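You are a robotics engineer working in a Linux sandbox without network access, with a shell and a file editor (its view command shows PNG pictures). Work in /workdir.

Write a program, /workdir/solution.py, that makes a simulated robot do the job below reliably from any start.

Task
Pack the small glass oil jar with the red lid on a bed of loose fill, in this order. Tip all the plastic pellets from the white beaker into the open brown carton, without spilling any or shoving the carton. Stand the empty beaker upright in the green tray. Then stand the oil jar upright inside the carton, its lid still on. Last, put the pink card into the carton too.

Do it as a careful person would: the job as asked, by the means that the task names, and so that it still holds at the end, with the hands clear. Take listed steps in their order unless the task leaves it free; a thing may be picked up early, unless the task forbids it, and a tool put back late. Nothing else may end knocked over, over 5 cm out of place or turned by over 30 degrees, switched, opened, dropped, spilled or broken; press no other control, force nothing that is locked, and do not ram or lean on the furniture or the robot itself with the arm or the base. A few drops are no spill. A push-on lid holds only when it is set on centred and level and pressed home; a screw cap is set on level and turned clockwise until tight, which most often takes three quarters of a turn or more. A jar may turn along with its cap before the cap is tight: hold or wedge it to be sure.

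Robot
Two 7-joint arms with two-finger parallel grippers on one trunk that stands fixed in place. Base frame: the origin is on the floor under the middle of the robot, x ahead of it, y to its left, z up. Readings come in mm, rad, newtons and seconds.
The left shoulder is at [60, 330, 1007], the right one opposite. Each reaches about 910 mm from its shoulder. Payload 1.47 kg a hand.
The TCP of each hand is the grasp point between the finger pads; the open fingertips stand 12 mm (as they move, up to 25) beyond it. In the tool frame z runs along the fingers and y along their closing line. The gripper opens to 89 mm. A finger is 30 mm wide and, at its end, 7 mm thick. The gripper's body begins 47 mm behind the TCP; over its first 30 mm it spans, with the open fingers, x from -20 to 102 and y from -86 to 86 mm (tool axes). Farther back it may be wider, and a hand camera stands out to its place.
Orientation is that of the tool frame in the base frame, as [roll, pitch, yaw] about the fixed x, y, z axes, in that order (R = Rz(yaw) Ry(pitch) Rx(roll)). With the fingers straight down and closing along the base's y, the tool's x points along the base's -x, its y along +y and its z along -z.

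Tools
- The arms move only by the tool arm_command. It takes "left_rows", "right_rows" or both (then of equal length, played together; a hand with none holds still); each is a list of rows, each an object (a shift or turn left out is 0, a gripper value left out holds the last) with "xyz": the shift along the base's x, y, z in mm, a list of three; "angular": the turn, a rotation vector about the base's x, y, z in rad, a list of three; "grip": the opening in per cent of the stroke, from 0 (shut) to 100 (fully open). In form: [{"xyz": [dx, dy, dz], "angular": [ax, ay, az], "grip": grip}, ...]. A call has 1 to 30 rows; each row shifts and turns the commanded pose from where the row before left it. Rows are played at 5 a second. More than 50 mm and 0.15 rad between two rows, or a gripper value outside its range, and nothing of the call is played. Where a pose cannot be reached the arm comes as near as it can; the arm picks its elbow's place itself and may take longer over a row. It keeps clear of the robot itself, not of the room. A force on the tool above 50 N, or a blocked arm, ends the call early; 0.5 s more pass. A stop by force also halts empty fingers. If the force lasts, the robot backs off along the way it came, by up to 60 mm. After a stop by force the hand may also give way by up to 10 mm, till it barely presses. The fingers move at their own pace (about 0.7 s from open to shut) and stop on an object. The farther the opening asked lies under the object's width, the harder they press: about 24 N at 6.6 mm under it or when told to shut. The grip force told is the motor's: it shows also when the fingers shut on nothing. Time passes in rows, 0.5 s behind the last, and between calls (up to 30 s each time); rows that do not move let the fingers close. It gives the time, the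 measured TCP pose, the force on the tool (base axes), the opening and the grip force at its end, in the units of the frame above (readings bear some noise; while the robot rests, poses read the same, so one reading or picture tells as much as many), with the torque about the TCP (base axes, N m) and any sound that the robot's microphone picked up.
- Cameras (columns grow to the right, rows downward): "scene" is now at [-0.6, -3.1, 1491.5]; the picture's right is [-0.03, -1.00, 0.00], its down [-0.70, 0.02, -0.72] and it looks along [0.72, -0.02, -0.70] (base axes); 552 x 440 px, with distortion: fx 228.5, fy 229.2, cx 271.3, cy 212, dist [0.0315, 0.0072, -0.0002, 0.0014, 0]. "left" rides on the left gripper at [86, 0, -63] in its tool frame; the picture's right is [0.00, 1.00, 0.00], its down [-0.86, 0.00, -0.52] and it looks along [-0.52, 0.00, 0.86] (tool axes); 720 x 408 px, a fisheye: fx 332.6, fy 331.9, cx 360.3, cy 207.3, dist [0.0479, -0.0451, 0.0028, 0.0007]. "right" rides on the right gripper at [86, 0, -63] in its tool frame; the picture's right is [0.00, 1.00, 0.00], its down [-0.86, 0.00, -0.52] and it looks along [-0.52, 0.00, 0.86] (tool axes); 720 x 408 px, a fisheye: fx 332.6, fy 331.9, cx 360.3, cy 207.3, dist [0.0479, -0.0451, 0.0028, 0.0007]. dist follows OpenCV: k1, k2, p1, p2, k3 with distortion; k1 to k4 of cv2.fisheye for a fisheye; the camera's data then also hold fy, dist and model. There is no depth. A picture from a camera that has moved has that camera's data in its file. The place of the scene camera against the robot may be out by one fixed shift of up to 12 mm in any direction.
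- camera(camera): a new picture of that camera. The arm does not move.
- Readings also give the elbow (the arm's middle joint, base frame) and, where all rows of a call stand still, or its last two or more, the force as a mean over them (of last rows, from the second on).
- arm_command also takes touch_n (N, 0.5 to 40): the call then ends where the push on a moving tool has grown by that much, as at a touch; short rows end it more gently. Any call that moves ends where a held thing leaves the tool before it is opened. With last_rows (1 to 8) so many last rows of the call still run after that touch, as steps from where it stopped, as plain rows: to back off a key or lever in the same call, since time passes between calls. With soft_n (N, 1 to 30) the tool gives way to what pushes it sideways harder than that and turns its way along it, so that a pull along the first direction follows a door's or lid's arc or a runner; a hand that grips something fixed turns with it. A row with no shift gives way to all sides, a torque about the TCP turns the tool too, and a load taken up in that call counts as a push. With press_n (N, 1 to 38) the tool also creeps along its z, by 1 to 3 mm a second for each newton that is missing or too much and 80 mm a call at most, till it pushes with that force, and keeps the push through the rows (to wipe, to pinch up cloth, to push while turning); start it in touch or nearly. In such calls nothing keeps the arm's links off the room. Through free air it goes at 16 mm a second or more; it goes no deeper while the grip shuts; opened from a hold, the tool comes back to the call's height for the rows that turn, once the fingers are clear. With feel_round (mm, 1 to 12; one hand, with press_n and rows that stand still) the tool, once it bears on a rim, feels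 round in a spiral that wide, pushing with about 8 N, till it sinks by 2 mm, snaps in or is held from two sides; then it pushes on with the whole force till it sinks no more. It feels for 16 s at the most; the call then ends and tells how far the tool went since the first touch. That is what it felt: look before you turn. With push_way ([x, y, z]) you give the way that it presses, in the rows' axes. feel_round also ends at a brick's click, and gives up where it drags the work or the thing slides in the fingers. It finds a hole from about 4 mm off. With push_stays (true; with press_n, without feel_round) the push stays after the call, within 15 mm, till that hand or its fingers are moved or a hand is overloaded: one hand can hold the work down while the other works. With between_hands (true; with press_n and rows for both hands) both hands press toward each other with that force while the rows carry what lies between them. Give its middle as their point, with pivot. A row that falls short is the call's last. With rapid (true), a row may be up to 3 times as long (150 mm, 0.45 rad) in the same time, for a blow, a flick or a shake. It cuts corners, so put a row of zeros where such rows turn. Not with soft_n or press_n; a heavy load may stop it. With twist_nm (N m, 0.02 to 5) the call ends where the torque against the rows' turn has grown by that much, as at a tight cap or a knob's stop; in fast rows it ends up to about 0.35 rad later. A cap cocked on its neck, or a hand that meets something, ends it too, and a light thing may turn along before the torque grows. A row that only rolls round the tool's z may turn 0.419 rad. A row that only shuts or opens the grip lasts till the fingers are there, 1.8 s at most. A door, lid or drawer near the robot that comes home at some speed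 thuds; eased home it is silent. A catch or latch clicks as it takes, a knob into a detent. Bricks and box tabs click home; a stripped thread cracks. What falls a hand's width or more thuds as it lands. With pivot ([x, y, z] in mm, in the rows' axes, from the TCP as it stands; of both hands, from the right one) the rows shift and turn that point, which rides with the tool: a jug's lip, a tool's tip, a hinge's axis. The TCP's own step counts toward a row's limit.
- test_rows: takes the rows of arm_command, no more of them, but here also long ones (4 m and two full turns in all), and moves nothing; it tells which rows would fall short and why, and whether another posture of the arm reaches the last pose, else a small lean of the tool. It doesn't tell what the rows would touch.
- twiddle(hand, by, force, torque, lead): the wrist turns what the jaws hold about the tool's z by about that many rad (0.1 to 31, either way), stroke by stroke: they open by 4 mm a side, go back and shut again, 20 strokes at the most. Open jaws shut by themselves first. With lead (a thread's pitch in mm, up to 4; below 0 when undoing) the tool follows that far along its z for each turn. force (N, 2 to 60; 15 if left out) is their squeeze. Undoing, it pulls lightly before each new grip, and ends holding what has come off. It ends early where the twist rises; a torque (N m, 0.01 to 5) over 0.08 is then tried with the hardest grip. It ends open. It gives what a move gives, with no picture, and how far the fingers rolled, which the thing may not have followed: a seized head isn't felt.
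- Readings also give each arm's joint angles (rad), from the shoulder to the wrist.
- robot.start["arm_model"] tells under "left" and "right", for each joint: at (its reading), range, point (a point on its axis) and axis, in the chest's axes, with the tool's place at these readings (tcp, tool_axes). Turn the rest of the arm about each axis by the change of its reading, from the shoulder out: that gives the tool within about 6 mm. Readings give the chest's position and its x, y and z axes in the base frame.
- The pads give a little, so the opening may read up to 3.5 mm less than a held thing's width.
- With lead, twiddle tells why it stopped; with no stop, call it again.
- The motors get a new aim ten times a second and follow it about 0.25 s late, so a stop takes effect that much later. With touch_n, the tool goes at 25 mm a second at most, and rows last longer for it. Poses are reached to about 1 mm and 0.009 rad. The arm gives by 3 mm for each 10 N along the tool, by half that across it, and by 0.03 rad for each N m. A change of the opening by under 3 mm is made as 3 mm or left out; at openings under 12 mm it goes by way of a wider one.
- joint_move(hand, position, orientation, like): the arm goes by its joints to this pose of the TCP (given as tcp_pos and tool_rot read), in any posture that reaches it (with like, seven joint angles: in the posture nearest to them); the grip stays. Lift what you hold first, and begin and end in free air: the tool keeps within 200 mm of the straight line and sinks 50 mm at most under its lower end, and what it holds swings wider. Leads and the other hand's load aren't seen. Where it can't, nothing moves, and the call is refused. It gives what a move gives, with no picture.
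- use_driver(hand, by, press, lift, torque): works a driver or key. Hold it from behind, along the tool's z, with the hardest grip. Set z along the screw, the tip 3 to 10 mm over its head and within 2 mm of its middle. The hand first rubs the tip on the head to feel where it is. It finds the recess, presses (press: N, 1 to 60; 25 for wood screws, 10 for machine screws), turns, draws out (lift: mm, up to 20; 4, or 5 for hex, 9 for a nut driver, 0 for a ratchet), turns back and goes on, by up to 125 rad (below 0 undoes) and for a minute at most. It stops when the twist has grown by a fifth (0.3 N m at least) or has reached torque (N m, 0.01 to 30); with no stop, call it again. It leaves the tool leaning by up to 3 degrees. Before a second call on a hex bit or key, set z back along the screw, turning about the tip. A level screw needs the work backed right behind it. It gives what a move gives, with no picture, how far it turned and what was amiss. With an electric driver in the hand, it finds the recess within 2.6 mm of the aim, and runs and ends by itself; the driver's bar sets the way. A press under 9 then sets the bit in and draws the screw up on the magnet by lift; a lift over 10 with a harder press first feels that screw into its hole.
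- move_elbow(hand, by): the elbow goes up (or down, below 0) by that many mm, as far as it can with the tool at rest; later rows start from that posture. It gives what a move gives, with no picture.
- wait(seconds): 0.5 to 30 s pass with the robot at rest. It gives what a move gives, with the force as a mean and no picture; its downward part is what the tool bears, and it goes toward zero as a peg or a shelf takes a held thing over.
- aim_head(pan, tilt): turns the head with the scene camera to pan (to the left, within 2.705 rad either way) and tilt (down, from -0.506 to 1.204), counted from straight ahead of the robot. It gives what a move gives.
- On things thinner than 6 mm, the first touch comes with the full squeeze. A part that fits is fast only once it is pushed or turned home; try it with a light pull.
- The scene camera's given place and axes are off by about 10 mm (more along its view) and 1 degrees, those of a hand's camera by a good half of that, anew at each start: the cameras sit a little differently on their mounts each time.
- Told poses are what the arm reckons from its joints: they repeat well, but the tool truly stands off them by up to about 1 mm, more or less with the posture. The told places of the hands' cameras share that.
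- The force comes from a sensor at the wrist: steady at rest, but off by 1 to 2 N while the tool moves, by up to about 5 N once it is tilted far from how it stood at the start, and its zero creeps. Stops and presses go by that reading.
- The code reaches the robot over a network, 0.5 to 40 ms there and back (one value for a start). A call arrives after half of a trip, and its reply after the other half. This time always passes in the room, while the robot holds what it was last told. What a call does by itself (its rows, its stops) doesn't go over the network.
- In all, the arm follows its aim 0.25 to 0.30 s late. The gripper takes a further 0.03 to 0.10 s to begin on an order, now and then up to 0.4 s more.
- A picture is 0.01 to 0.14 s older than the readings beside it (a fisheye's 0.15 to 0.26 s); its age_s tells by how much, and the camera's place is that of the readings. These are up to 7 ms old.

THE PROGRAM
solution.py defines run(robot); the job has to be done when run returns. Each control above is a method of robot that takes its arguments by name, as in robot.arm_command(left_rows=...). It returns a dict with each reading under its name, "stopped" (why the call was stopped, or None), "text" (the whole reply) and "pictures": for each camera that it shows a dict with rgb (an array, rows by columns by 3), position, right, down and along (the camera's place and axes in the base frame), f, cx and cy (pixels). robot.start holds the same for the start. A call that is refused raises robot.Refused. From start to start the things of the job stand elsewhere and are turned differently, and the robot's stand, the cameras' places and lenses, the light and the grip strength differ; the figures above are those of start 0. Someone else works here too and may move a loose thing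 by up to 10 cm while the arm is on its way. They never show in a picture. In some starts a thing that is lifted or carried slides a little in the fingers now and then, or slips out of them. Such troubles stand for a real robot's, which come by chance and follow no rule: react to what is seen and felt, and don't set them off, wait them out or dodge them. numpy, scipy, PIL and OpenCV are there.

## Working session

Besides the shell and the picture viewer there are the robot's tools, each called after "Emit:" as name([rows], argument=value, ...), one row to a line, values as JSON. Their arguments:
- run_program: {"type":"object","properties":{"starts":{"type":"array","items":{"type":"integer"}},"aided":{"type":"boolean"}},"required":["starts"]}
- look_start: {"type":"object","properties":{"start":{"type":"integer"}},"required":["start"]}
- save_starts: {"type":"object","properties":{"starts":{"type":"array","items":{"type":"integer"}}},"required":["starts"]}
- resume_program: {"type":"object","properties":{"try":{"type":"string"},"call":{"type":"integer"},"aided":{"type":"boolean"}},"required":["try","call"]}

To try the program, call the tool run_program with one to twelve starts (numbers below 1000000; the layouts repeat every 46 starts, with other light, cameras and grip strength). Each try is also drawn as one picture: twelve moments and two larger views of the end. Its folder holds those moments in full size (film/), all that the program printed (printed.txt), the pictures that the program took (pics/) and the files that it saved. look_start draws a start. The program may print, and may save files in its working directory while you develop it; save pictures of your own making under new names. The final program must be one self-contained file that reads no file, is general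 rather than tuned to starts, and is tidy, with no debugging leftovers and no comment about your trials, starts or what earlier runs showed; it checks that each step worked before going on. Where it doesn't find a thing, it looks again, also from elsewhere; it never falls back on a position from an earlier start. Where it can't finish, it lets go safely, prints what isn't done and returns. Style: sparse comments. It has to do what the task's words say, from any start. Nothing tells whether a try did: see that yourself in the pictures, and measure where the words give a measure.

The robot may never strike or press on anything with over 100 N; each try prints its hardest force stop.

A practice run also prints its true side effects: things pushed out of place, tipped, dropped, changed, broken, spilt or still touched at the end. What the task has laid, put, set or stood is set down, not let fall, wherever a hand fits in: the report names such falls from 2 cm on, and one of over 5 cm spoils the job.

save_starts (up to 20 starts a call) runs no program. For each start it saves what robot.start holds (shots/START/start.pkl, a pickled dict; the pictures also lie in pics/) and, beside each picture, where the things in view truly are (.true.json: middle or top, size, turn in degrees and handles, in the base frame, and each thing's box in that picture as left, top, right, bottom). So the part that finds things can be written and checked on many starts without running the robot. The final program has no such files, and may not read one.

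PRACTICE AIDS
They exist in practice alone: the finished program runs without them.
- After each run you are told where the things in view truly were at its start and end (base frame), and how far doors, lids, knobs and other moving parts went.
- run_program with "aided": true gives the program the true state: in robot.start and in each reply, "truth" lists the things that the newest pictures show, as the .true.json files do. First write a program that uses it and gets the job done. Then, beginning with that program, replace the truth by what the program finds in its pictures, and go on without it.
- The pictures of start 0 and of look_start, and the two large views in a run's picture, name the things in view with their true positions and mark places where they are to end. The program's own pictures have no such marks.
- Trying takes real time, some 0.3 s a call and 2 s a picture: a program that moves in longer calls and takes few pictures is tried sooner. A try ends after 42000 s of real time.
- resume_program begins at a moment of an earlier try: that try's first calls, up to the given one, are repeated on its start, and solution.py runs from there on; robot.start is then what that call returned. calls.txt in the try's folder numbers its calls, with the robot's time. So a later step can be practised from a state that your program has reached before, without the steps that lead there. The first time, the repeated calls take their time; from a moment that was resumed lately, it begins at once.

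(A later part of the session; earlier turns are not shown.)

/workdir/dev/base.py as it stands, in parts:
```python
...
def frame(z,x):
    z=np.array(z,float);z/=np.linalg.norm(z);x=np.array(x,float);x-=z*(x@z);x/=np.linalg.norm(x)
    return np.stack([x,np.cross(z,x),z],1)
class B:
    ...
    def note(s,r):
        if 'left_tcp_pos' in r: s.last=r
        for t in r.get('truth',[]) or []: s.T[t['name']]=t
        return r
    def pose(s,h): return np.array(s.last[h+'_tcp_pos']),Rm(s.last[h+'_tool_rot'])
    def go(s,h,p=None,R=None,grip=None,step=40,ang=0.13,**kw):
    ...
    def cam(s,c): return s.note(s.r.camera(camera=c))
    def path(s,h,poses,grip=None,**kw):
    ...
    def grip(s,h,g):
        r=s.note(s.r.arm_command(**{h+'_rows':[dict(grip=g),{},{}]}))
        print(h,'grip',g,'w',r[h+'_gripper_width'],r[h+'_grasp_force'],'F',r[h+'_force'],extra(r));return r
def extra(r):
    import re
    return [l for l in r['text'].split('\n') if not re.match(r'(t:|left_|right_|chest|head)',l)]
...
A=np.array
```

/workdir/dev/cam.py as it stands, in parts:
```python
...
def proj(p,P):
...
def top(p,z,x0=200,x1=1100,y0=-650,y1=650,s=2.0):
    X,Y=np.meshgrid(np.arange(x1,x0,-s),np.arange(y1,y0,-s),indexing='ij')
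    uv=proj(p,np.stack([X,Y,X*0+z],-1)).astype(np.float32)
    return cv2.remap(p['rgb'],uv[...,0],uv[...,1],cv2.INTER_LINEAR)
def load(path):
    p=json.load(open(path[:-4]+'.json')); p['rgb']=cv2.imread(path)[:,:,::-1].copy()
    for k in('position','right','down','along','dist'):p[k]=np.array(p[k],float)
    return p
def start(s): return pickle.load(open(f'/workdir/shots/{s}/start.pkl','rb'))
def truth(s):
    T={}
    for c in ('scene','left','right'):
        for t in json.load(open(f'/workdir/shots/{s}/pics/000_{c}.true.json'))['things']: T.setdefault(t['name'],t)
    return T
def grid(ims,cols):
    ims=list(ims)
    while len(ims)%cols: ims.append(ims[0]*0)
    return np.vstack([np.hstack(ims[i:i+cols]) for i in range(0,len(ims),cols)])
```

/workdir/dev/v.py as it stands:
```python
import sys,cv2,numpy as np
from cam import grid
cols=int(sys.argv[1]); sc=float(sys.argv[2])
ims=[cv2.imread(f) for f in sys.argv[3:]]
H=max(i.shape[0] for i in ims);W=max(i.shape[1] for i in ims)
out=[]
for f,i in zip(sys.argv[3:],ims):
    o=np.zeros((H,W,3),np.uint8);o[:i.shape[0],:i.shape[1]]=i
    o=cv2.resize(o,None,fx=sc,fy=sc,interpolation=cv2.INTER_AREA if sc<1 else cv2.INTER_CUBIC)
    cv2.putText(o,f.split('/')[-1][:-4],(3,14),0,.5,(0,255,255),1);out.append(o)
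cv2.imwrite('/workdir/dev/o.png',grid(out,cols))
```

View /workdir/dev/o.png

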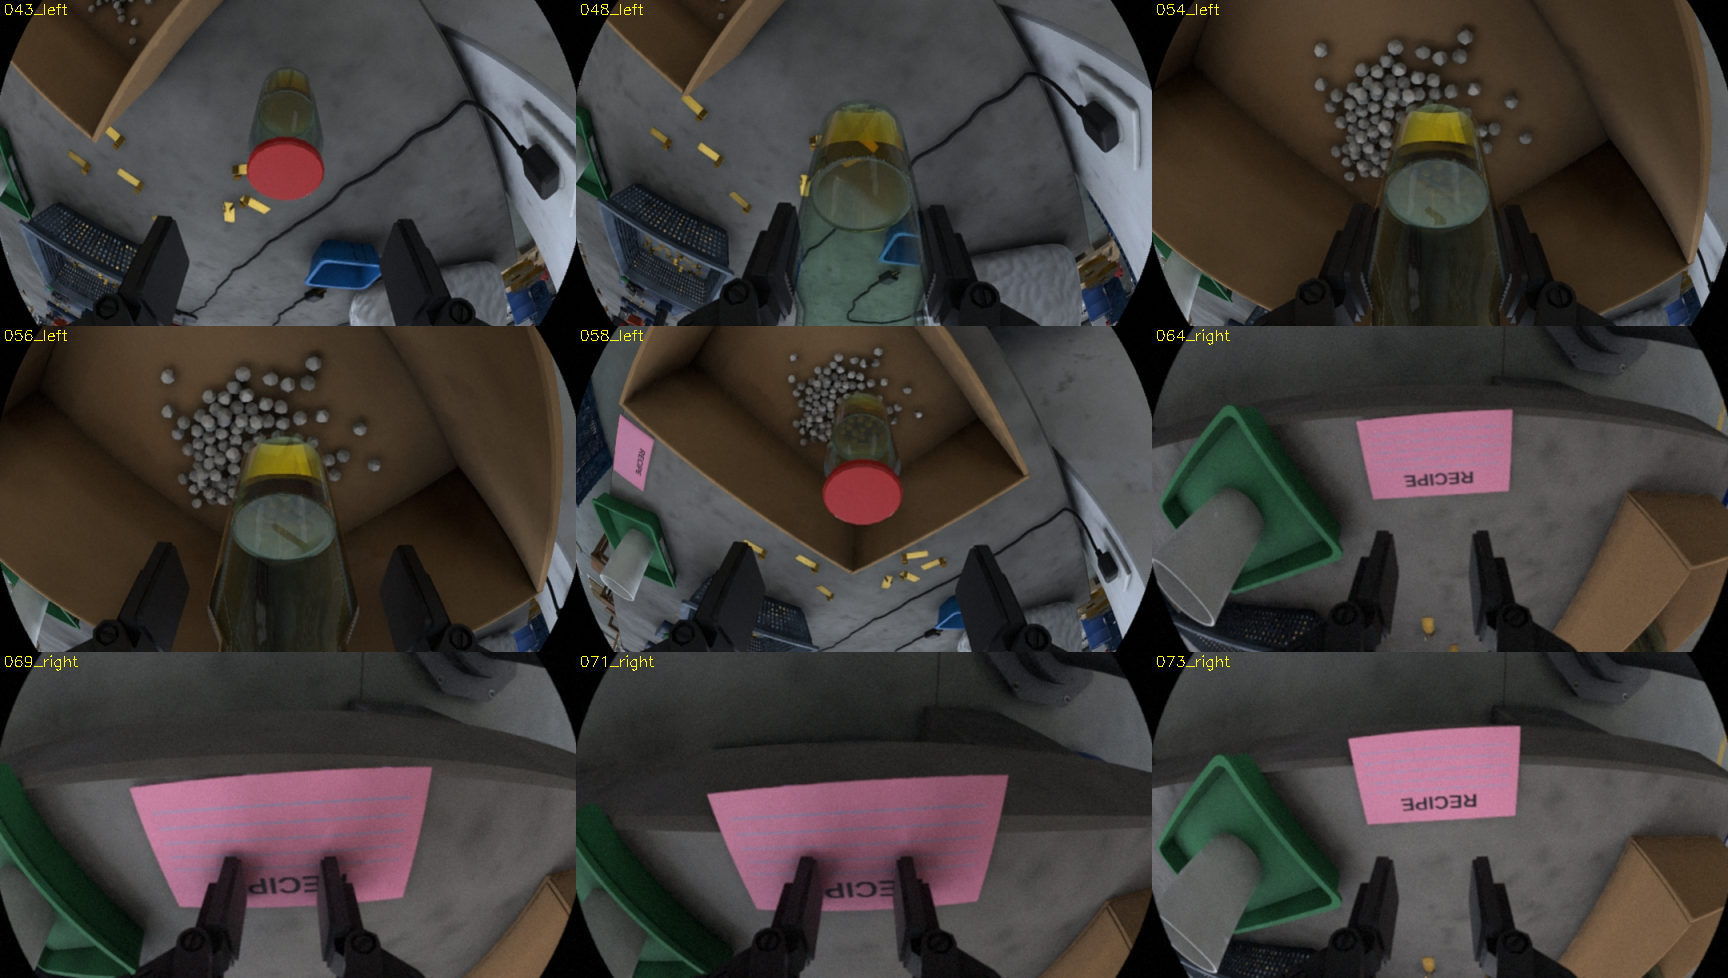

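```bash
cd /workdir; tail -2 runs/006_start0/calls.txt; cat dev/base.py > solution.py; cat >> solution.py <<'E'
def show(b,n):
    t=b.T[n];print(n,t['centre'],t['yaw'],t['tilt'],t['foot_top_z'])
def run(robot):
    b=B(robot)
    b.cam('scene')
    k=A(b.T['packing carton']['centre']); c=A(b.T['lot card']['centre'])
    n=A([-1,-1,0])/2**.5
    R=frame(-n,[1,-1,0])
    e=c+n*38
    b.go('right',e+n*60+A([0,0,200]),frame(-n+A([0,0,-1]),[1,-1,0]))
    b.go('right',e+n*70+A([0,0,100]),R,grip=35)
    b.go('right',e+n*60,R)
    b.cam('right')
    b.go('right',e+n*7,R,step=5)
    b.cam('right')
    b.grip('right',0)
    b.cam('right');show(b,'lot card')
    b.go('right',e+n*30+A([0,0,20]),R,step=5)
    b.go('right',e+n*60+A([0,0,220]),R)
    b.cam('right');show(b,'lot card')
    u=A([-.743,-.669,0])
    R=frame(u*np.cos(1.2)+A([0,0,-np.sin(1.2)]),[1,-1,0])
    R=frame(-u*np.cos(1.1)+A([0,0,-np.sin(1.1)]),np.cross(-u,[0,0,1]))
    far=k+u*30;far[2]=724
    b.go('right',far-R[:,2]*83+A([0,0,170]),R)
    b.cam('right');show(b,'lot card')
    b.go('right',far-R[:,2]*83+A([0,0,15]),R,step=15)
    b.go('right',far-R[:,2]*83+A([0,0,-5]),R,step=1.5,touch_n=2);print(b.pose('right')[0],far-R[:,2]*83)
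    b.cam('right');show(b,'lot card')
    b.grip('right',25)
    b.cam('right');show(b,'lot card')
    b.go('right',b.pose('right')[0]-R[:,2]*60,R,step=5)
    b.cam('right');show(b,'lot card')
    b.go('right',b.pose('right')[0]+A([0,0,150]),R)
    b.cam('right');show(b,'lot card')
E
```

```text
57 92.3 s arm_command
58 92.3 s camera
```

Emit:
resume_program(try="006_start0", call=58, aided=true)

```text
start 0: the program ran to its end; ended at 117 s after 30 calls; force stops 0; side effects: none; picture: runs/007_start0/film.png
truly, at the start (base frame, mm): pellet beaker middle [657.0, -101.0, 785.0], turned 110.0 degrees; packing carton middle [508.0, 130.0, 780.0], turned -138.0 degrees; tray middle [803.0, -330.0, 737.0], turned 161.0 degrees; oil jar middle [694.0, 299.0, 782.0], turned 63.0 degrees; lot card middle [591.0, -205.0, 721.0], turned -41.0 degrees
truly, at the end (base frame, mm): pellet beaker middle [806.0, -328.0, 789.0], turned 112.0 degrees; packing carton middle [508.0, 130.0, 780.0], turned -138.0 degrees; tray middle [803.0, -330.0, 737.0], turned 161.0 degrees; oil jar middle [544.0, 160.0, 797.0], turned 63.0 degrees; lot card middle [573.0, -223.0, 721.0], turned -41.0 degrees; brass contact middle [792.0, -28.0, 727.0], turned -134.0 degrees; brass contact middle [742.0, 64.0, 727.0], turned -142.0 degrees; lid middle [543.0, 161.0, 864.0], turned 63.0 degrees; brass contact middle [827.0, 64.0, 727.0], turned -135.0 degrees
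right err [ 68.3  68.5 -71. ] 1.542 F [0.5, -0.1, -0.3] w 35.9 0.0 q [2.203, -1.583, -1.347, 1.963, -1.564, 1.735, -3.063]
right err [75.3 75.7 29. ] 1.933 F [0.6, 0.1, -0.2] w 30.9 0.2 q [2.203, -1.606, -1.335, 1.972, -1.587, 1.751, -3.06]
right err [ 67.2  67.9 128.1] 1.927 F [0.2, 0.1, -0.1] w 30.9 0.1 q [2.194, -1.607, -1.337, 1.986, -1.593, 1.745, -3.056]
right err [ 26.3  30.6 121. ] 1.824 F [0.6, -0.1, -0.1] w 30.9 0.0 q [2.101, -1.449, -1.449, 2.094, -1.569, 1.515, -3.06]
right grip 0 w 0.0 19.1 F [0.7, -0.1, -0.5] ["right joints allow a turn about the tool's z of: [6.109, 0.0]"]
lot card [573.0, -223.0, 721.0] -41.0 0 [720.0, 722.0]
right err [ 41.3  46.8 100.1] 1.813 F [0.2, 0.0, -0.3] w 0.0 19.8 q [2.093, -1.45, -1.45, 2.107, -1.578, 1.506, -3.063]
right err [ 62.4  67.6 -99.5] 1.806 F [0.2, -0.5, -0.5] w 0.0 19.7 q [2.082, -1.417, -1.466, 2.115, -1.564, 1.471, -3.06]
lot card [573.0, -223.0, 721.0] -41.0 0 [720.0, 722.0]
right err [ 104.3 -298.5 -122.9] 1.289 F [0.3, -0.1, -0.5] w 0.0 19.2 q [2.091, -1.408, -1.461, 2.136, -1.571, 1.463, -3.054]
lot card [573.0, -223.0, 721.0] -41.0 0 [720.0, 722.0]
right err [ 103.3 -295.5   31.8] 1.28 F [0.6, -0.3, -0.3] w 0.0 19.3 q [2.096, -1.408, -1.461, 2.136, -1.571, 1.461, -3.058]
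right err [  93.9 -268.2   46.7] 1.171 F [0.4, -0.1, -0.6] w 0.0 19.4 q [2.114, -1.272, -1.531, 2.196, -1.566, 1.299, -3.06]
[ 551.6 -183.5  839.7] [457.73605842  84.74215758 797.97317883]
lot card [573.0, -223.0, 721.0] -41.0 0 [720.0, 722.0]
right grip 25 w 22.1 0.1 F [0.6, 0.2, -0.9] ["right joints allow a turn about the tool's z of: [6.109, 0.0]"]
lot card [573.0, -223.0, 721.0] -41.0 0 [720.0, 722.0]
right err [ 20.2  18.2 -53.5] 1.171 F [0.4, 0.2, -0.7] w 22.1 0.1 q [2.114, -1.272, -1.531, 2.194, -1.566, 1.299, -3.058]
lot card [573.0, -223.0, 721.0] -41.0 0 [720.0, 722.0]
right err [   0.     0.  -149.9] 1.171 F [0.4, -0.1, -0.8] w 22.1 0.2 q [2.114, -1.272, -1.531, 2.194, -1.566, 1.299, -3.058]
lot card [573.0, -223.0, 721.0] -41.0 0 [720.0, 722.0]
```

```bash
cd /workdir/dev; cat > kin.py <<'E'
import numpy as np
from scipy.spatial.transform import Rotation as Rot
def skew(a): return np.array([[0,-a[2],a[1]],[a[2],0,-a[0]],[-a[1],a[0],0.]])
class Arm:
    def __init__(s,start,hand):
        m=start['arm_model'][hand];C=np.array(start['chest axes']).T;o=np.array(start['chest position'])
        s.at=np.array(m['at']);s.lo,s.hi=np.array(m['range']).T
        s.pt=np.array(m['point'])@C.T+o;s.ax=np.array(m['axis'])@C.T;s.ax/=np.linalg.norm(s.ax,axis=1,keepdims=True)
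        s.tcp=C@m['tcp']+o;s.R=Rot.from_matrix(C@np.array(m['tool_axes']).T).as_matrix()
        s.K=np.array([skew(a) for a in s.ax]);s.K2=s.K@s.K
    def fk(s,q):
        q=np.atleast_2d(q);n=len(q);R=np.tile(np.eye(3),(n,1,1));t=np.zeros((n,3));P=[];A=[]
        for i in range(7):
            P.append(R@s.pt[i]+t);A.append(R@s.ax[i]);d=(q[:,i]-s.at[i])[:,None,None]
            R=R@(np.eye(3)+np.sin(d)*s.K[i]+(1-np.cos(d))*s.K2[i]);t=P[-1]-R@s.pt[i]
        return R@s.tcp+t,R@s.R,np.stack(P,1),np.stack(A,1)
    def jac(s,q,L=300.):
        p,R,P,A=s.fk(q)
        return p,R,np.concatenate([np.cross(A,p[:,None]-P)/L,A],2).transpose(0,2,1)
    def track(s,q,p1,R1,n=40,W=None):
        q=np.array(q,float)[None];p0,R0,_,_=s.fk(q);w=Rot.from_matrix(R1@R0[0].T).as_rotvec()
        for k in list(range(1,n+1))+[n]*3:
            pt=p0+(p1-p0)*k/n;Rt=Rot.from_rotvec(w*k/n).as_matrix()@R0[0]
            for it in range(2):
                p,R,J=s.jac(q);e=np.r_[(pt-p)[0]/300,Rot.from_matrix(Rt@R[0].T).as_rotvec()]
                J=J[0];Wi=np.eye(7) if W is None else np.diag(W)
                q=q+Wi@J.T@np.linalg.solve(J@Wi@J.T+1e-5*np.eye(6),e)
        return q[0]
E
cat > t3.py <<'E'
from cam import *;from kin import *
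import re
np.set_printoptions(precision=2,suppress=True,linewidth=200)
d=start(0)
for h in ('right','left'):
    a=Arm(d,h);q=np.array(d[h+'_joint angles'])
    for run in ('005','006'):
        for l in open(f'../runs/{run}_start0/printed.txt'):
            m=re.search(r' q (\[.*?\])',l)
            if m and l.startswith(h):
                q1=np.array(eval(m.group(1)));p,R,P,A=a.fk(q1)
                qp=a.track(q,p[0],R[0])
                print(h[0],p[0].round(),q1,'pred-true',qp-q1,'elbow d',(a.fk(qp)[2][0,3]-P[0,3]).round());q=q1
E
python3 t3.py
```

```text
r [ 571. -187.  992.] [ 1.6  -0.67 -1.41  2.39  2.12  0.33 -2.94] pred-true [ 0.03 -0.1  -0.01 -0.02  0.05 -0.08 -0.11] elbow d [  7. -21. -19.]
r [ 570. -188.  812.] [ 2.63 -0.52 -2.66  2.4   2.2   1.02 -3.06] pred-true [-0.55 -0.37  0.55 -0.06 -0.08 -0.39 -0.29] elbow d [ -17. -123.  -68.]
r [ 613. -147.  792.] [ 2.87 -0.64 -2.78  2.22  2.31  0.99 -3.06] pred-true [-0.13 -0.04  0.13 -0.01 -0.02 -0.06 -0.05] elbow d [  1. -23.  -6.]
r [ 654. -102.  791.] [ 2.96 -0.73 -2.76  2.04  2.38  0.89 -3.06] pred-true [ 0.  0. -0.  0.  0.  0.  0.] elbow d [-0.  0.  0.]
r [ 654. -103.  961.] [ 2.69 -0.36 -2.4   2.1   2.29  0.61 -2.76] pred-true [ 0.22  0.05 -0.24  0.01  0.    0.06  0.07] elbow d [-7. 23.  5.]
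r [446. 117. 952.] [ 2.77 -0.59 -2.11  2.08  1.39  0.79 -2.4 ] pred-true [ 0.13  0.09 -0.16 -0.    0.08  0.1  -0.02] elbow d [-14.  23.  12.]
r [421. 111. 932.] [ 2.81 -0.74 -2.2   2.02  1.22  1.   -1.2 ] pred-true [ 0.04  0.04 -0.05 -0.    0.04  0.04 -0.01] elbow d [-4.  9.  6.]
r [473. 120. 936.] [ 2.83 -0.99 -2.2   1.82  1.2   1.07 -0.2 ] pred-true [ 0.07  0.07 -0.1  -0.01  0.08  0.08 -0.02] elbow d [-6. 17. 15.]
r [445. 116. 952.] [ 2.59 -0.82 -1.85  2.11  1.17  0.55 -2.32] pred-true [-0.02 -0.05  0.04  0.01 -0.06 -0.05  0.03] elbow d [  6.  -9. -11.]
r [ 803. -328.  960.] [ 2.29 -0.95 -2.17  1.54  1.14  0.51 -2.14] pred-true [-0. -0.  0.  0. -0. -0.  0.] elbow d [-0. -0. -0.]
r [ 803. -330.  816.] [ 2.34 -1.25 -2.22  1.43  1.13  0.51 -2.38] pred-true [ 0.  0. -0. -0.  0.  0. -0.] elbow d [0. 0. 0.]
r [ 804. -331.  797.] [ 2.35 -1.3  -2.22  1.4   1.11  0.51 -2.39] pred-true [ 0.    0.01 -0.01 -0.    0.01  0.01 -0.  ] elbow d [1. 1. 1.]
r [ 746. -387.  806.] [ 2.13 -1.19 -2.22  1.63  1.11  0.57 -2.44] pred-true [ 0.  0. -0. -0.  0.  0. -0.] elbow d [0. 0. 0.]
r [ 746. -387.  954.] [ 2.05 -0.87 -2.12  1.73  1.14  0.6  -2.19] pred-true [-0. -0.  0.  0. -0. -0.  0.] elbow d [-0. -0. -0.]
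r [ 559. -300.  981.] [ 2.14 -1.41 -1.12  1.78 -1.3   1.96 -3.06] pred-true [ 0.9   1.32 -1.85  0.11  7.57 -0.81 -0.8 ] elbow d [-115.  216.  217.]
r [ 592. -205.  861.] [ 2.34 -1.52 -1.36  1.77 -1.48  1.77 -2.94] pred-true [ 0. -0.  0. -0. -0.  0.  0.] elbow d [ 0.  0. -0.]
r [ 602. -195.  754.] [ 2.36 -1.64 -1.53  1.76 -1.64  1.63 -2.95] pred-true [ 0. -0.  0.  0. -0.  0. -0.] elbow d [-0.  0. -0.]
r [ 602. -194.  746.] [ 2.36 -1.65 -1.54  1.76 -1.65  1.61 -2.95] pred-true [ 0. -0.  0.  0. -0.  0. -0.] elbow d [-0.  0. -1.]
r [ 582. -216.  746.] [ 2.25 -1.65 -1.56  1.88 -1.65  1.6  -2.94] pred-true [ 0.   -0.01  0.01  0.   -0.01  0.01 -0.  ] elbow d [-0.  0. -2.]
r [ 580. -215.  842.] [ 2.28 -1.52 -1.4   1.84 -1.48  1.73 -2.94] pred-true [ 0.   -0.01  0.01 -0.   -0.01  0.01  0.  ] elbow d [ 0.  0. -3.]
l [ 330.  331. 1149.] [ 0.8  -0.77 -0.44  2.06 -0.3   1.78 -2.73] pred-true [ 0.01 -0.   -0.   -0.   -0.    0.    0.  ] elbow d [ 1.  1. -0.]
l [449. 131. 950.] [ 0.99 -0.1  -0.5   2.19 -0.06  1.04 -2.62] pred-true [ 0.01 -0.   -0.01 -0.   -0.    0.    0.  ] elbow d [ 0.  0. -0.]
l [674. 298. 930.] [-0.02  0.41  0.08  1.66 -0.04  0.93 -3.06] pred-true [ 0.58  0.07 -0.7  -0.01  0.38  0.04 -0.23] elbow d [ -1. -64.  -8.]
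l [694. 299. 812.] [-0.05  0.64  0.13  1.66 -0.13  0.71 -3.  ] pred-true [ 0.05 -0.   -0.06  0.    0.06 -0.   -0.04] elbow d [-0. -8.  1.]
l [695. 299. 968.] [-0.08  0.46  0.17  1.46 -0.1   1.08 -3.03] pred-true [ 0.02 -0.   -0.02  0.    0.01 -0.   -0.01] elbow d [-0. -2.  0.]
l [539. 160. 971.] [ 0.07  0.03  0.3   2.04 -0.07  0.94 -2.74] pred-true [ 0.01 -0.   -0.01  0.    0.   -0.   -0.  ] elbow d [-0. -0.  0.]
l [541. 160. 845.] [ 0.08  0.22  0.28  2.2  -0.19  0.59 -2.64] pred-true [ 0. -0. -0.  0.  0. -0. -0.] elbow d [-0. -0.  0.]
l [541. 160. 826.] [ 0.09  0.27  0.27  2.2  -0.23  0.55 -2.62] pred-true [ 0. -0. -0.  0.  0. -0. -0.] elbow d [-0. -0.  0.]
l [525. 159. 943.] [ 0.06  0.01  0.31  2.13 -0.08  0.85 -2.72] pred-true [ 0. -0. -0.  0.  0. -0. -0.] elbow d [-0. -0.  0.]
l [ 329.  331. 1148.] [ 0.39 -0.81 -0.2   2.19 -0.18  1.6  -2.93] pred-true [-0.39  0.03  0.2   0.01  0.18 -0.02 -0.22] elbow d [-10. -77.   6.]
```

```bash
cd /workdir; cat dev/base.py dev/kin.py > solution.py; cat >> solution.py <<'E'
def run(robot):
    b=B(robot);np.set_printoptions(precision=3,suppress=True,linewidth=200)
    arms={h:Arm(robot.start,h) for h in('left','right')}
    def jm(h,q):
        p,R,_,_=arms[h].fk(A(q));t=b.last['t']
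        try:
            r=b.note(robot.joint_move(hand=h,position=p[0].tolist(),orientation=Rot.from_matrix(R[0]).as_euler('xyz').tolist(),like=list(q)))
            print(h,p[0].round(),'dt',round(r['t']-t,1),'dq',A(r[h+'_joint angles'])-q,'dp',b.pose(h)[0]-p[0],extra(r))
        except robot.Refused as e: print('refused',p[0].round(),e)
    jm('right',[0,-0.8,0,1.9,0,1.1,-2.0])
    jm('right',[-0.5,-0.8,0,2.2,0,1.1,0])
    jm('left',[0.3,-1.0,0,2.6,0,1.1,-2.0])
    for pan,tilt in((0.7,0.9),(0.7,0.2),(0.2,0.9)):
        r=robot.aim_head(pan=pan,tilt=tilt);print(r['t'],list(r['pictures']))
        if not r['pictures']: b.cam('scene')
    jm('right',[-0.5,-0.8,0,2.2,0,1.1,2.8])
    jm('right',[-0.5,-0.8,0,2.2,2.5,0.6,-2.8])
    jm('right',[-0.5,0.3,0.5,2.2,2.5,0.6,-2.5])
    b.cam('scene')
    jm('right',[-0.5,0.3,0.5,2.2,-2.5,0.6,2.5])
    jm('right',[2.6,-0.3,-2.6,2.2,-2.5,0.6,2.5])
    jm('right',[2.6,-0.3,-2.6,2.2,-2.5,0.7,2.5])
    jm('right',[2.3,-0.5,-2.2,2.2,-2.5,0.7,2.5])
    b.cam('scene')
E
```

```text
(no output)
```

Emit:
run_program(starts=[0], aided=true)

```text
start 0: the program ran to its end; ended at 38 s after 18 calls; force stops 0; side effects: none; picture: runs/008_start0/film.png
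truly, at the start (base frame, mm): pellet beaker middle [657.0, -101.0, 785.0], turned 110.0 degrees; packing carton middle [508.0, 130.0, 780.0], turned -138.0 degrees; tray middle [803.0, -330.0, 737.0], turned 161.0 degrees; oil jar middle [694.0, 299.0, 782.0], turned 63.0 degrees; lot card middle [591.0, -205.0, 721.0], turned -41.0 degrees
truly, at the end (base frame, mm): pellet beaker middle [657.0, -101.0, 785.0], turned 110.0 degrees; packing carton middle [508.0, 130.0, 780.0], turned -138.0 degrees; tray middle [803.0, -330.0, 737.0], turned 161.0 degrees; oil jar middle [694.0, 299.0, 782.0], turned 63.0 degrees; lot card middle [591.0, -205.0, 721.0], turned -41.0 degrees; brass contact middle [792.0, -28.0, 727.0], turned -134.0 degrees; brass contact middle [1025.0, -185.0, 731.0], turned -63.0 degrees; brass contact middle [742.0, 64.0, 727.0], turned -142.0 degrees; lid middle [694.0, 299.0, 849.0], turned 63.0 degrees; brass contact middle [1005.0, -90.0, 731.0], turned 131.0 degrees; brass contact middle [827.0, 64.0, 727.0], turned -135.0 degrees; brass contact middle [1072.0, -181.0, 731.0], turned -32.0 degrees
right [ 401. -330. 1389.] dt 2.1 dq [ 0.033 -0.001 -0.012  0.001 -0.028  0.     0.019] dp [-0.745 -0.044  0.491] []
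right [ 375. -502. 1231.] dt 2.9 dq [ 0.011 -0.001 -0.003  0.003 -0.01  -0.002  0.009] dp [-0.074  0.21  -0.145] []
left [ 347.  241. 1086.] dt 1.7 dq [-0.022  0.     0.016  0.001  0.016  0.    -0.012] dp [-0.178  0.321 -0.082] []
8.2 []
9.7 []
11.2 []
right [ 375. -502. 1231.] dt 8.3 dq [-0.043  0.002  0.023 -0.003  0.031  0.005 -0.027] dp [-0.277 -0.3   -0.143] []
right [ 418. -474. 1486.] dt 6.9 dq [-0.06  -0.001  0.03   0.006 -0.006  0.027  0.041] dp [ 0.341 -0.274  0.207] []
right [ 666. -281.  911.] dt 2.7 dq [ 0.064 -0.014 -0.067  0.004  0.003  0.009  0.018] dp [-0.394 -0.634  0.612] []
right [ 664. -372.  898.] dt 7.2 dq [-0.013  0.002  0.013 -0.001  0.002 -0.001 -0.008] dp [0.26  0.244 0.535] []
right [ 664. -372.  901.] dt 4.0 dq [-0.167 -0.033  0.174  0.011  0.004  0.032 -0.055] dp [-0.547 -0.065 -0.377] []
right [ 673. -390.  918.] dt 0.8 dq [-0.169 -0.037  0.179  0.006  0.006  0.035 -0.057] dp [0.435 0.264 0.219] []
right [ 670. -320.  880.] dt 1.0 dq [ 0.03   0.017 -0.032 -0.003 -0.001 -0.011  0.024] dp [-0.154  0.265 -0.613] []
```

```bash
cd /workdir/dev; P=../runs/008_start0/pics; python3 v.py 3 1.15 $(ls $P/*scene.png | tail -5|head -3)
```

```text
(no output)
```

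View /workdir/dev/o.png

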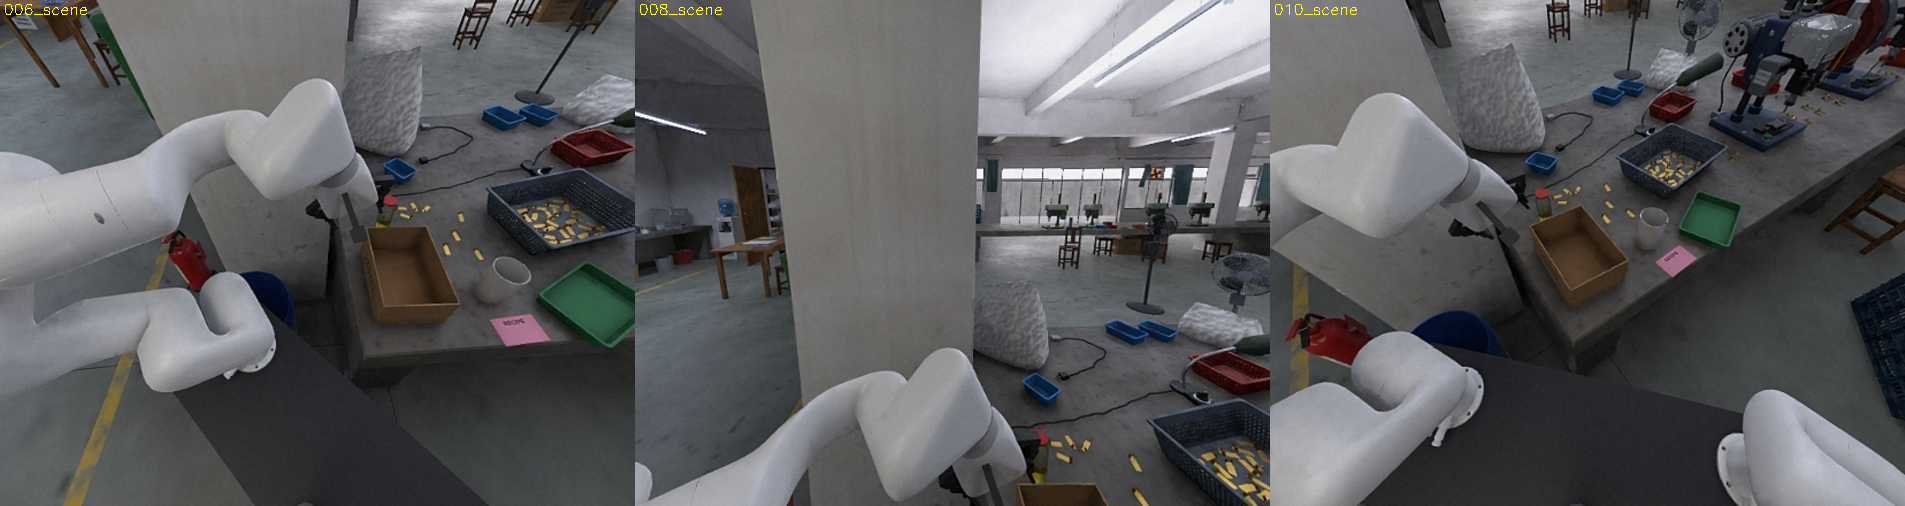

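```bash
cd /workdir/dev; cat >> cam.py <<'E'
def ray(p,uv):
    uv=np.asarray(uv,float).reshape(-1,1,2);K=np.array([[p['f'],0,p['cx']],[0,p['fy'],p['cy']],[0,0,1]])
    n=(cv2.fisheye.undistortPoints(uv,K,np.array(p['dist'])) if p['model']=='fisheye' else cv2.undistortPoints(uv,K,np.array(p['dist']))).reshape(-1,2)
    return n[:,:1]*p['right']+n[:,1:]*p['down']+p['along']
def hit(p,uv,z):
    d=ray(p,uv);return p['position']+d*((z-p['position'][2])/d[:,2:])
E
cat > t4.py <<'E'
from cam import *
np.set_printoptions(precision=1,suppress=True,linewidth=200)
p=load('../runs/008_start0/pics/006_scene.png')
print(hit(p,[(283.5,260)],0))
p8=load('../runs/008_start0/pics/008_scene.png')
for uv in [(298,40),(296,200),(109,10),(128,230)]:
    d=ray(p8,[uv])[0];print(np.degrees(np.arctan2(d[1],d[0])))
ims=[]
for pp,z in ((p,0),(p,740),(load('../runs/008_start0/pics/010_scene.png'),740)):
    im=np.clip(top(pp,z,-300,1100,-600,1000,2.5)[:,:,::-1]*1.4,0,255).astype(np.uint8).copy()
    for x in range(-300,1101,100): cv2.line(im,(0,int((1100-x)/2.5)),(640,int((1100-x)/2.5)),(0,90,90)); cv2.putText(im,str(x),(10,int((1100-x)/2.5)),0,.35,(0,255,255))
    for y in range(-600,1001,200): cv2.line(im,(int((1000-y)/2.5),0),(int((1000-y)/2.5),560),(0,90,90));cv2.putText(im,str(y),(int((1000-y)/2.5),555),0,.35,(0,255,255))
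    ims.append(im)
cv2.imwrite('o.png',grid(ims,3))
E
python3 t4.py
```

```text
[[591.6 470.1   0. ]]
34.27348708394019
33.81000025788457
70.69033587479353
72.80397853500044
```

View /workdir/dev/o.png

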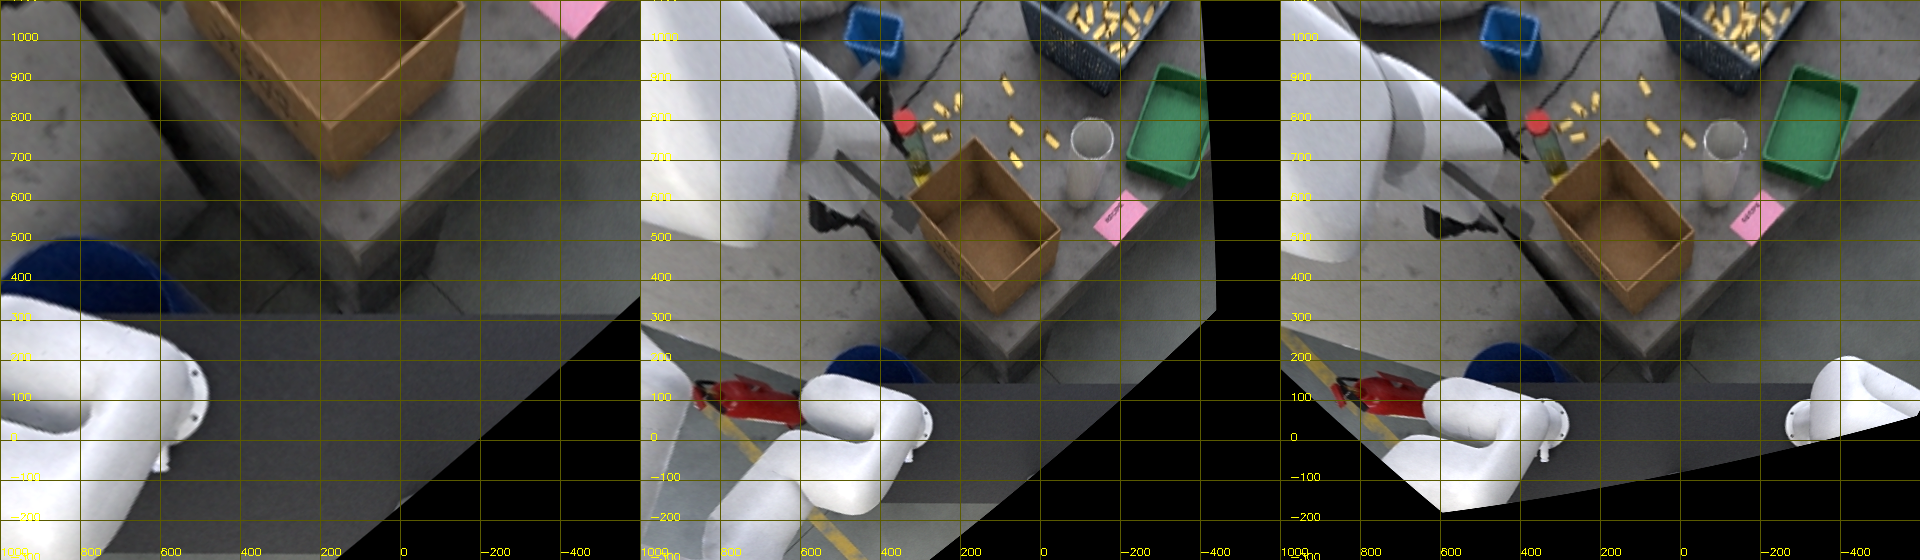

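```bash
cd /workdir/dev; cat > t5.py <<'E'
from cam import *
ims=[]
for s in (0,4,6,9,13,24,27,41):
    p=start(s)['pictures']['scene']
    a=np.array([1,-1,0])/2**.5;b=np.array([1,1,0])/2**.5
    U,V=np.meshgrid(np.arange(-50,850,2.),np.arange(900,50,-2.))
    P=U[...,None]*a+V[...,None]*b+np.array([0,0,720])
    uv=proj(p,P).astype(np.float32)
    im=cv2.remap(p['rgb'],uv[...,0],uv[...,1],cv2.INTER_LINEAR)[:,:,::-1]
    im=np.clip(im*(140/np.median(im)),0,255).astype(np.uint8).copy()
    cv2.putText(im,str(s),(5,25),0,0.9,(0,255,255),2);ims.append(im)
cv2.imwrite('o.png',grid(ims,4))
E
python3 t5.py
```

```text
(no output)
```

View /workdir/dev/o.png

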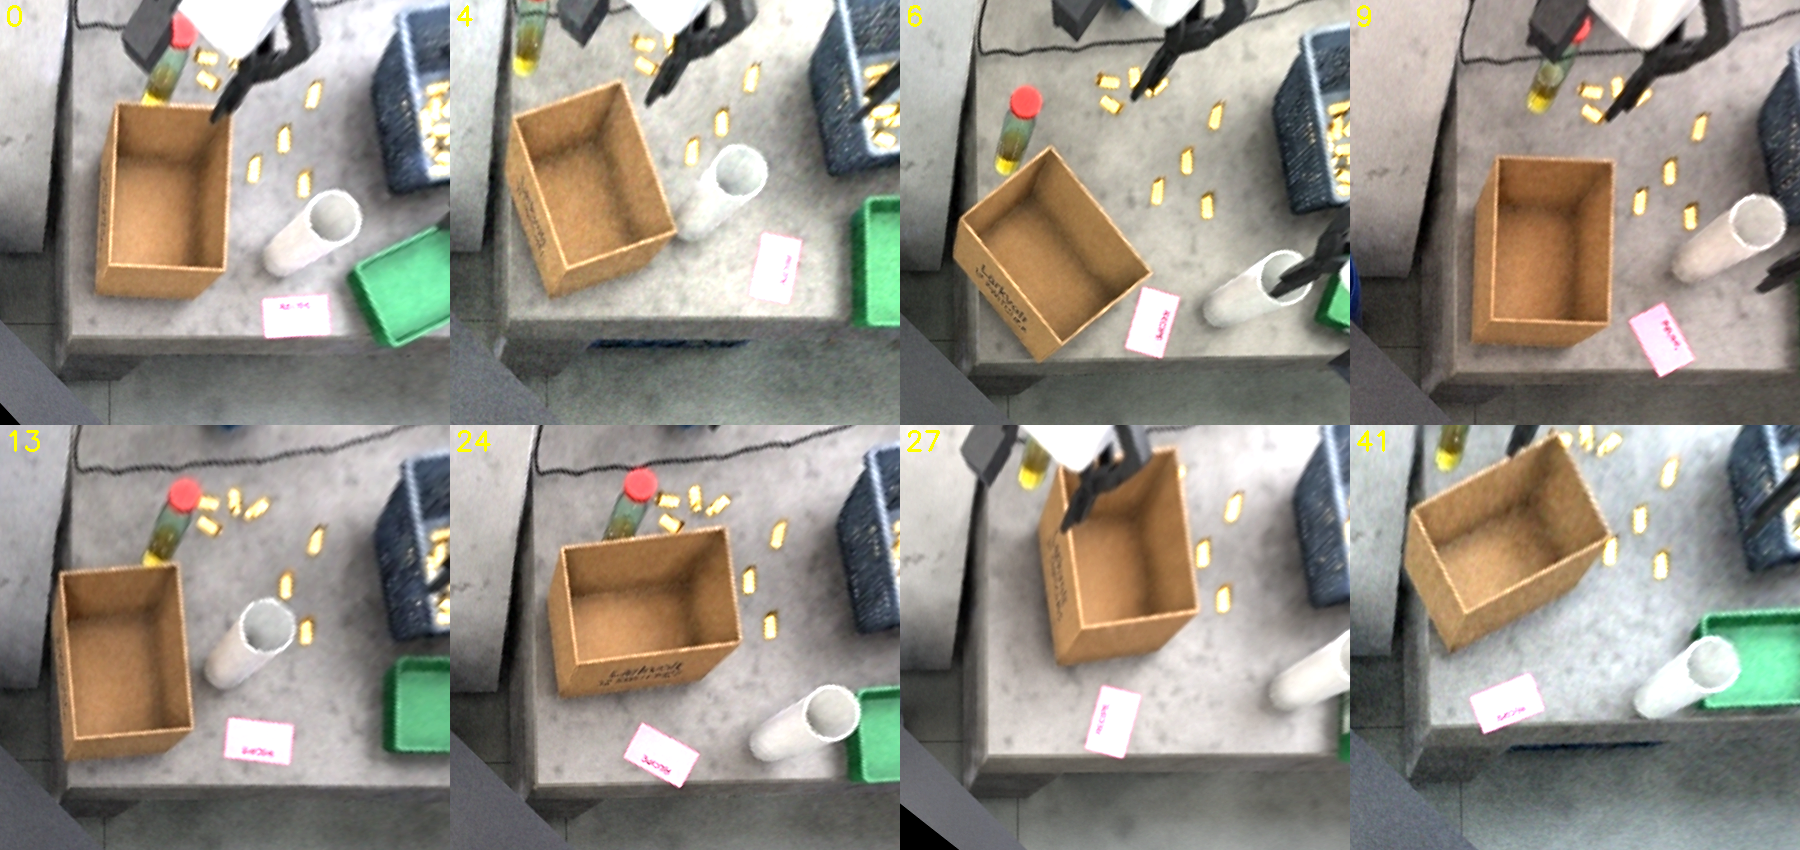

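```bash
cd /workdir/dev; cat > t6.py <<'E'
from cam import *
np.set_printoptions(precision=2,suppress=True,linewidth=200)
S={}
for s in range(52):
    d=start(s);T=truth(s)
    for c,p in d['pictures'].items():
        im=cv2.GaussianBlur(p['rgb'].astype(np.float32),(0,0),1)+3
        t=top(p,720,450,850,-150,300,5).reshape(-1,3).astype(float)+3
        t=t[t.min(1)>15]
        l=np.log(t);ab=np.stack([l[:,0]-l[:,1],l[:,2]-l[:,1]],1)
        m=np.median(np.log(im[im.min(2)>25]),0);m0=np.array([m[0]-m[1],m[2]-m[1]])
        k=np.linalg.norm(ab-m0,axis=1)<.15
        w=np.median(t[k],0)
        S.setdefault('wb'+c,[]).append([np.log(w[0]/w[1]),np.log(w[2]/w[1]),w[1]])
        S.setdefault('wbdiff'+c,[]).append([np.log(w[0]/w[1])-m0[0],np.log(w[2]/w[1])-m0[1],k.mean()])
        def samp(n,P):
            uv=proj(p,np.array([P],float))[0]
            if 2<uv[0]<im.shape[1]-2 and 2<uv[1]<im.shape[0]-2:
                v=im[int(uv[1]+.5),int(uv[0]+.5)]/w
                S.setdefault(n,[]).append([np.log(v[0]/v[1]),np.log(v[2]/v[1]),v[1]])
        if 'lot card' in T: samp('card',T['lot card']['centre'])
        if 'tray' in T: samp('tray',T['tray']['centre'])
        if 'oil jar' in T: samp('lid',T['oil jar']['centre'][:2]+[853])
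        samp('carton',T['packing carton']['centre'][:2]+[800])
for n,v in S.items():
    print(n,len(v));print(np.percentile(v,[3,15,50,85,97],axis=0).T)
E
python3 t6.py; python3 - <<'E'
import sys;sys.path.insert(0,'/workdir/dev')
from cam import *
ims=[start(s)['pictures'][c]['rgb'][:,:,::-1] for s,c in ((3,'left'),(4,'right'),(8,'right'),(10,'left'),(17,'right'),(25,'right'),(33,'left'),(41,'right'),(45,'right'))]
cv2.imwrite('/workdir/dev/o.png',cv2.resize(grid(ims,3),None,fx=.75,fy=.75,interpolation=cv2.INTER_AREA))
for s in (1,2,3,4):
    for c,p in start(s)['pictures'].items(): print(c,p['f'],p['cx'],p['cy'],p['dist'],p['rgb'].shape,p['position'])
E
```

```text
wbscene 52
[[-0.02  0.01  0.05  0.09  0.12]
 [-0.11 -0.09 -0.05 -0.01  0.01]
 [65.53 71.   78.   91.   95.41]]
wbdiffscene 52
[[ 0.    0.01  0.03  0.04  0.04]
 [-0.04 -0.02 -0.    0.01  0.02]
 [ 0.37  0.42  0.52  0.62  0.65]]
card 156
[[0.34 0.36 0.38 0.4  0.42]
 [0.2  0.21 0.22 0.23 0.24]
 [1.23 1.38 1.48 1.54 1.6 ]]
tray 156
[[-0.72 -0.7  -0.66 -0.61 -0.06]
 [-0.36 -0.35 -0.33 -0.29  0.03]
 [ 0.68  1.15  1.21  1.27  1.39]]
lid 156
[[-0.05  0.17  1.03  1.22  1.29]
 [-0.05 -0.    0.02  0.05  0.07]
 [ 0.32  0.5   0.59  0.74  1.38]]
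carton 156
[[ 0.23  0.24  0.26  0.28  0.3 ]
 [-0.41 -0.39 -0.35 -0.33 -0.32]
 [ 0.62  0.7   0.78  0.86  0.89]]
wbright 52
[[-0.03  0.01  0.05  0.08  0.11]
 [-0.12 -0.1  -0.05 -0.    0.01]
 [64.53 68.   77.5  86.35 93.88]]
wbdiffright 52
[[-0.    0.01  0.02  0.03  0.04]
 [ 0.02  0.02  0.03  0.03  0.05]
 [ 0.42  0.47  0.59  0.7   0.76]]
wbleft 52
[[-0.03  0.01  0.05  0.08  0.11]
 [-0.11 -0.08 -0.06 -0.01  0.03]
 [62.   70.65 78.   85.   88.94]]
wbdiffleft 52
[[-0.02 -0.01  0.    0.01  0.02]
 [ 0.    0.01  0.02  0.03  0.03]
 [ 0.36  0.41  0.52  0.65  0.68]]
scene 263.1 271.3 212.0 [ 0.0315  0.0072 -0.0002  0.0014  0.    ] (440, 552, 3) [ -17.    17.  1472.5]
right 332.6 360.3 207.3 [ 0.0479 -0.0451  0.0028  0.0007] (408, 720, 3) [ 231.8  -38.8 1280.6]
left 332.6 360.3 207.3 [ 0.0479 -0.0451  0.0028  0.0007] (408, 720, 3) [ 227.8  237.2 1219.7]
scene 226.9 271.3 212.0 [ 0.0315  0.0072 -0.0002  0.0014  0.    ] (440, 552, 3) [ -18.6    9.1 1469.7]
right 332.6 360.3 207.3 [ 0.0479 -0.0451  0.0028  0.0007] (408, 720, 3) [ 256.5 -189.6 1248.8]
left 332.6 360.3 207.3 [ 0.0479 -0.0451  0.0028  0.0007] (408, 720, 3) [ 280.1  135.2 1203. ]
scene 236.7 271.3 212.0 [ 0.0315  0.0072 -0.0002  0.0014  0.    ] (440, 552, 3) [ -22.3   14.1 1466.9]
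right 332.6 360.3 207.3 [ 0.0479 -0.0451  0.0028  0.0007] (408, 720, 3) [ 281.3 -135.7 1242. ]
left 332.6 360.3 207.3 [ 0.0479 -0.0451  0.0028  0.0007] (408, 720, 3) [ 258.5  188.1 1270.3]
scene 233.4 271.3 212.0 [ 0.0315  0.0072 -0.0002  0.0014  0.    ] (440, 552, 3) [ -27.2   15.3 1462.8]
right 332.6 360.3 207.3 [ 0.0479 -0.0451  0.0028  0.0007] (408, 720, 3) [ 301.3  -57.8 1252. ]
left 332.6 360.3 207.3 [ 0.0479 -0.0451  0.0028  0.0007] (408, 720, 3) [ 259.7  181.5 1190.9]
```

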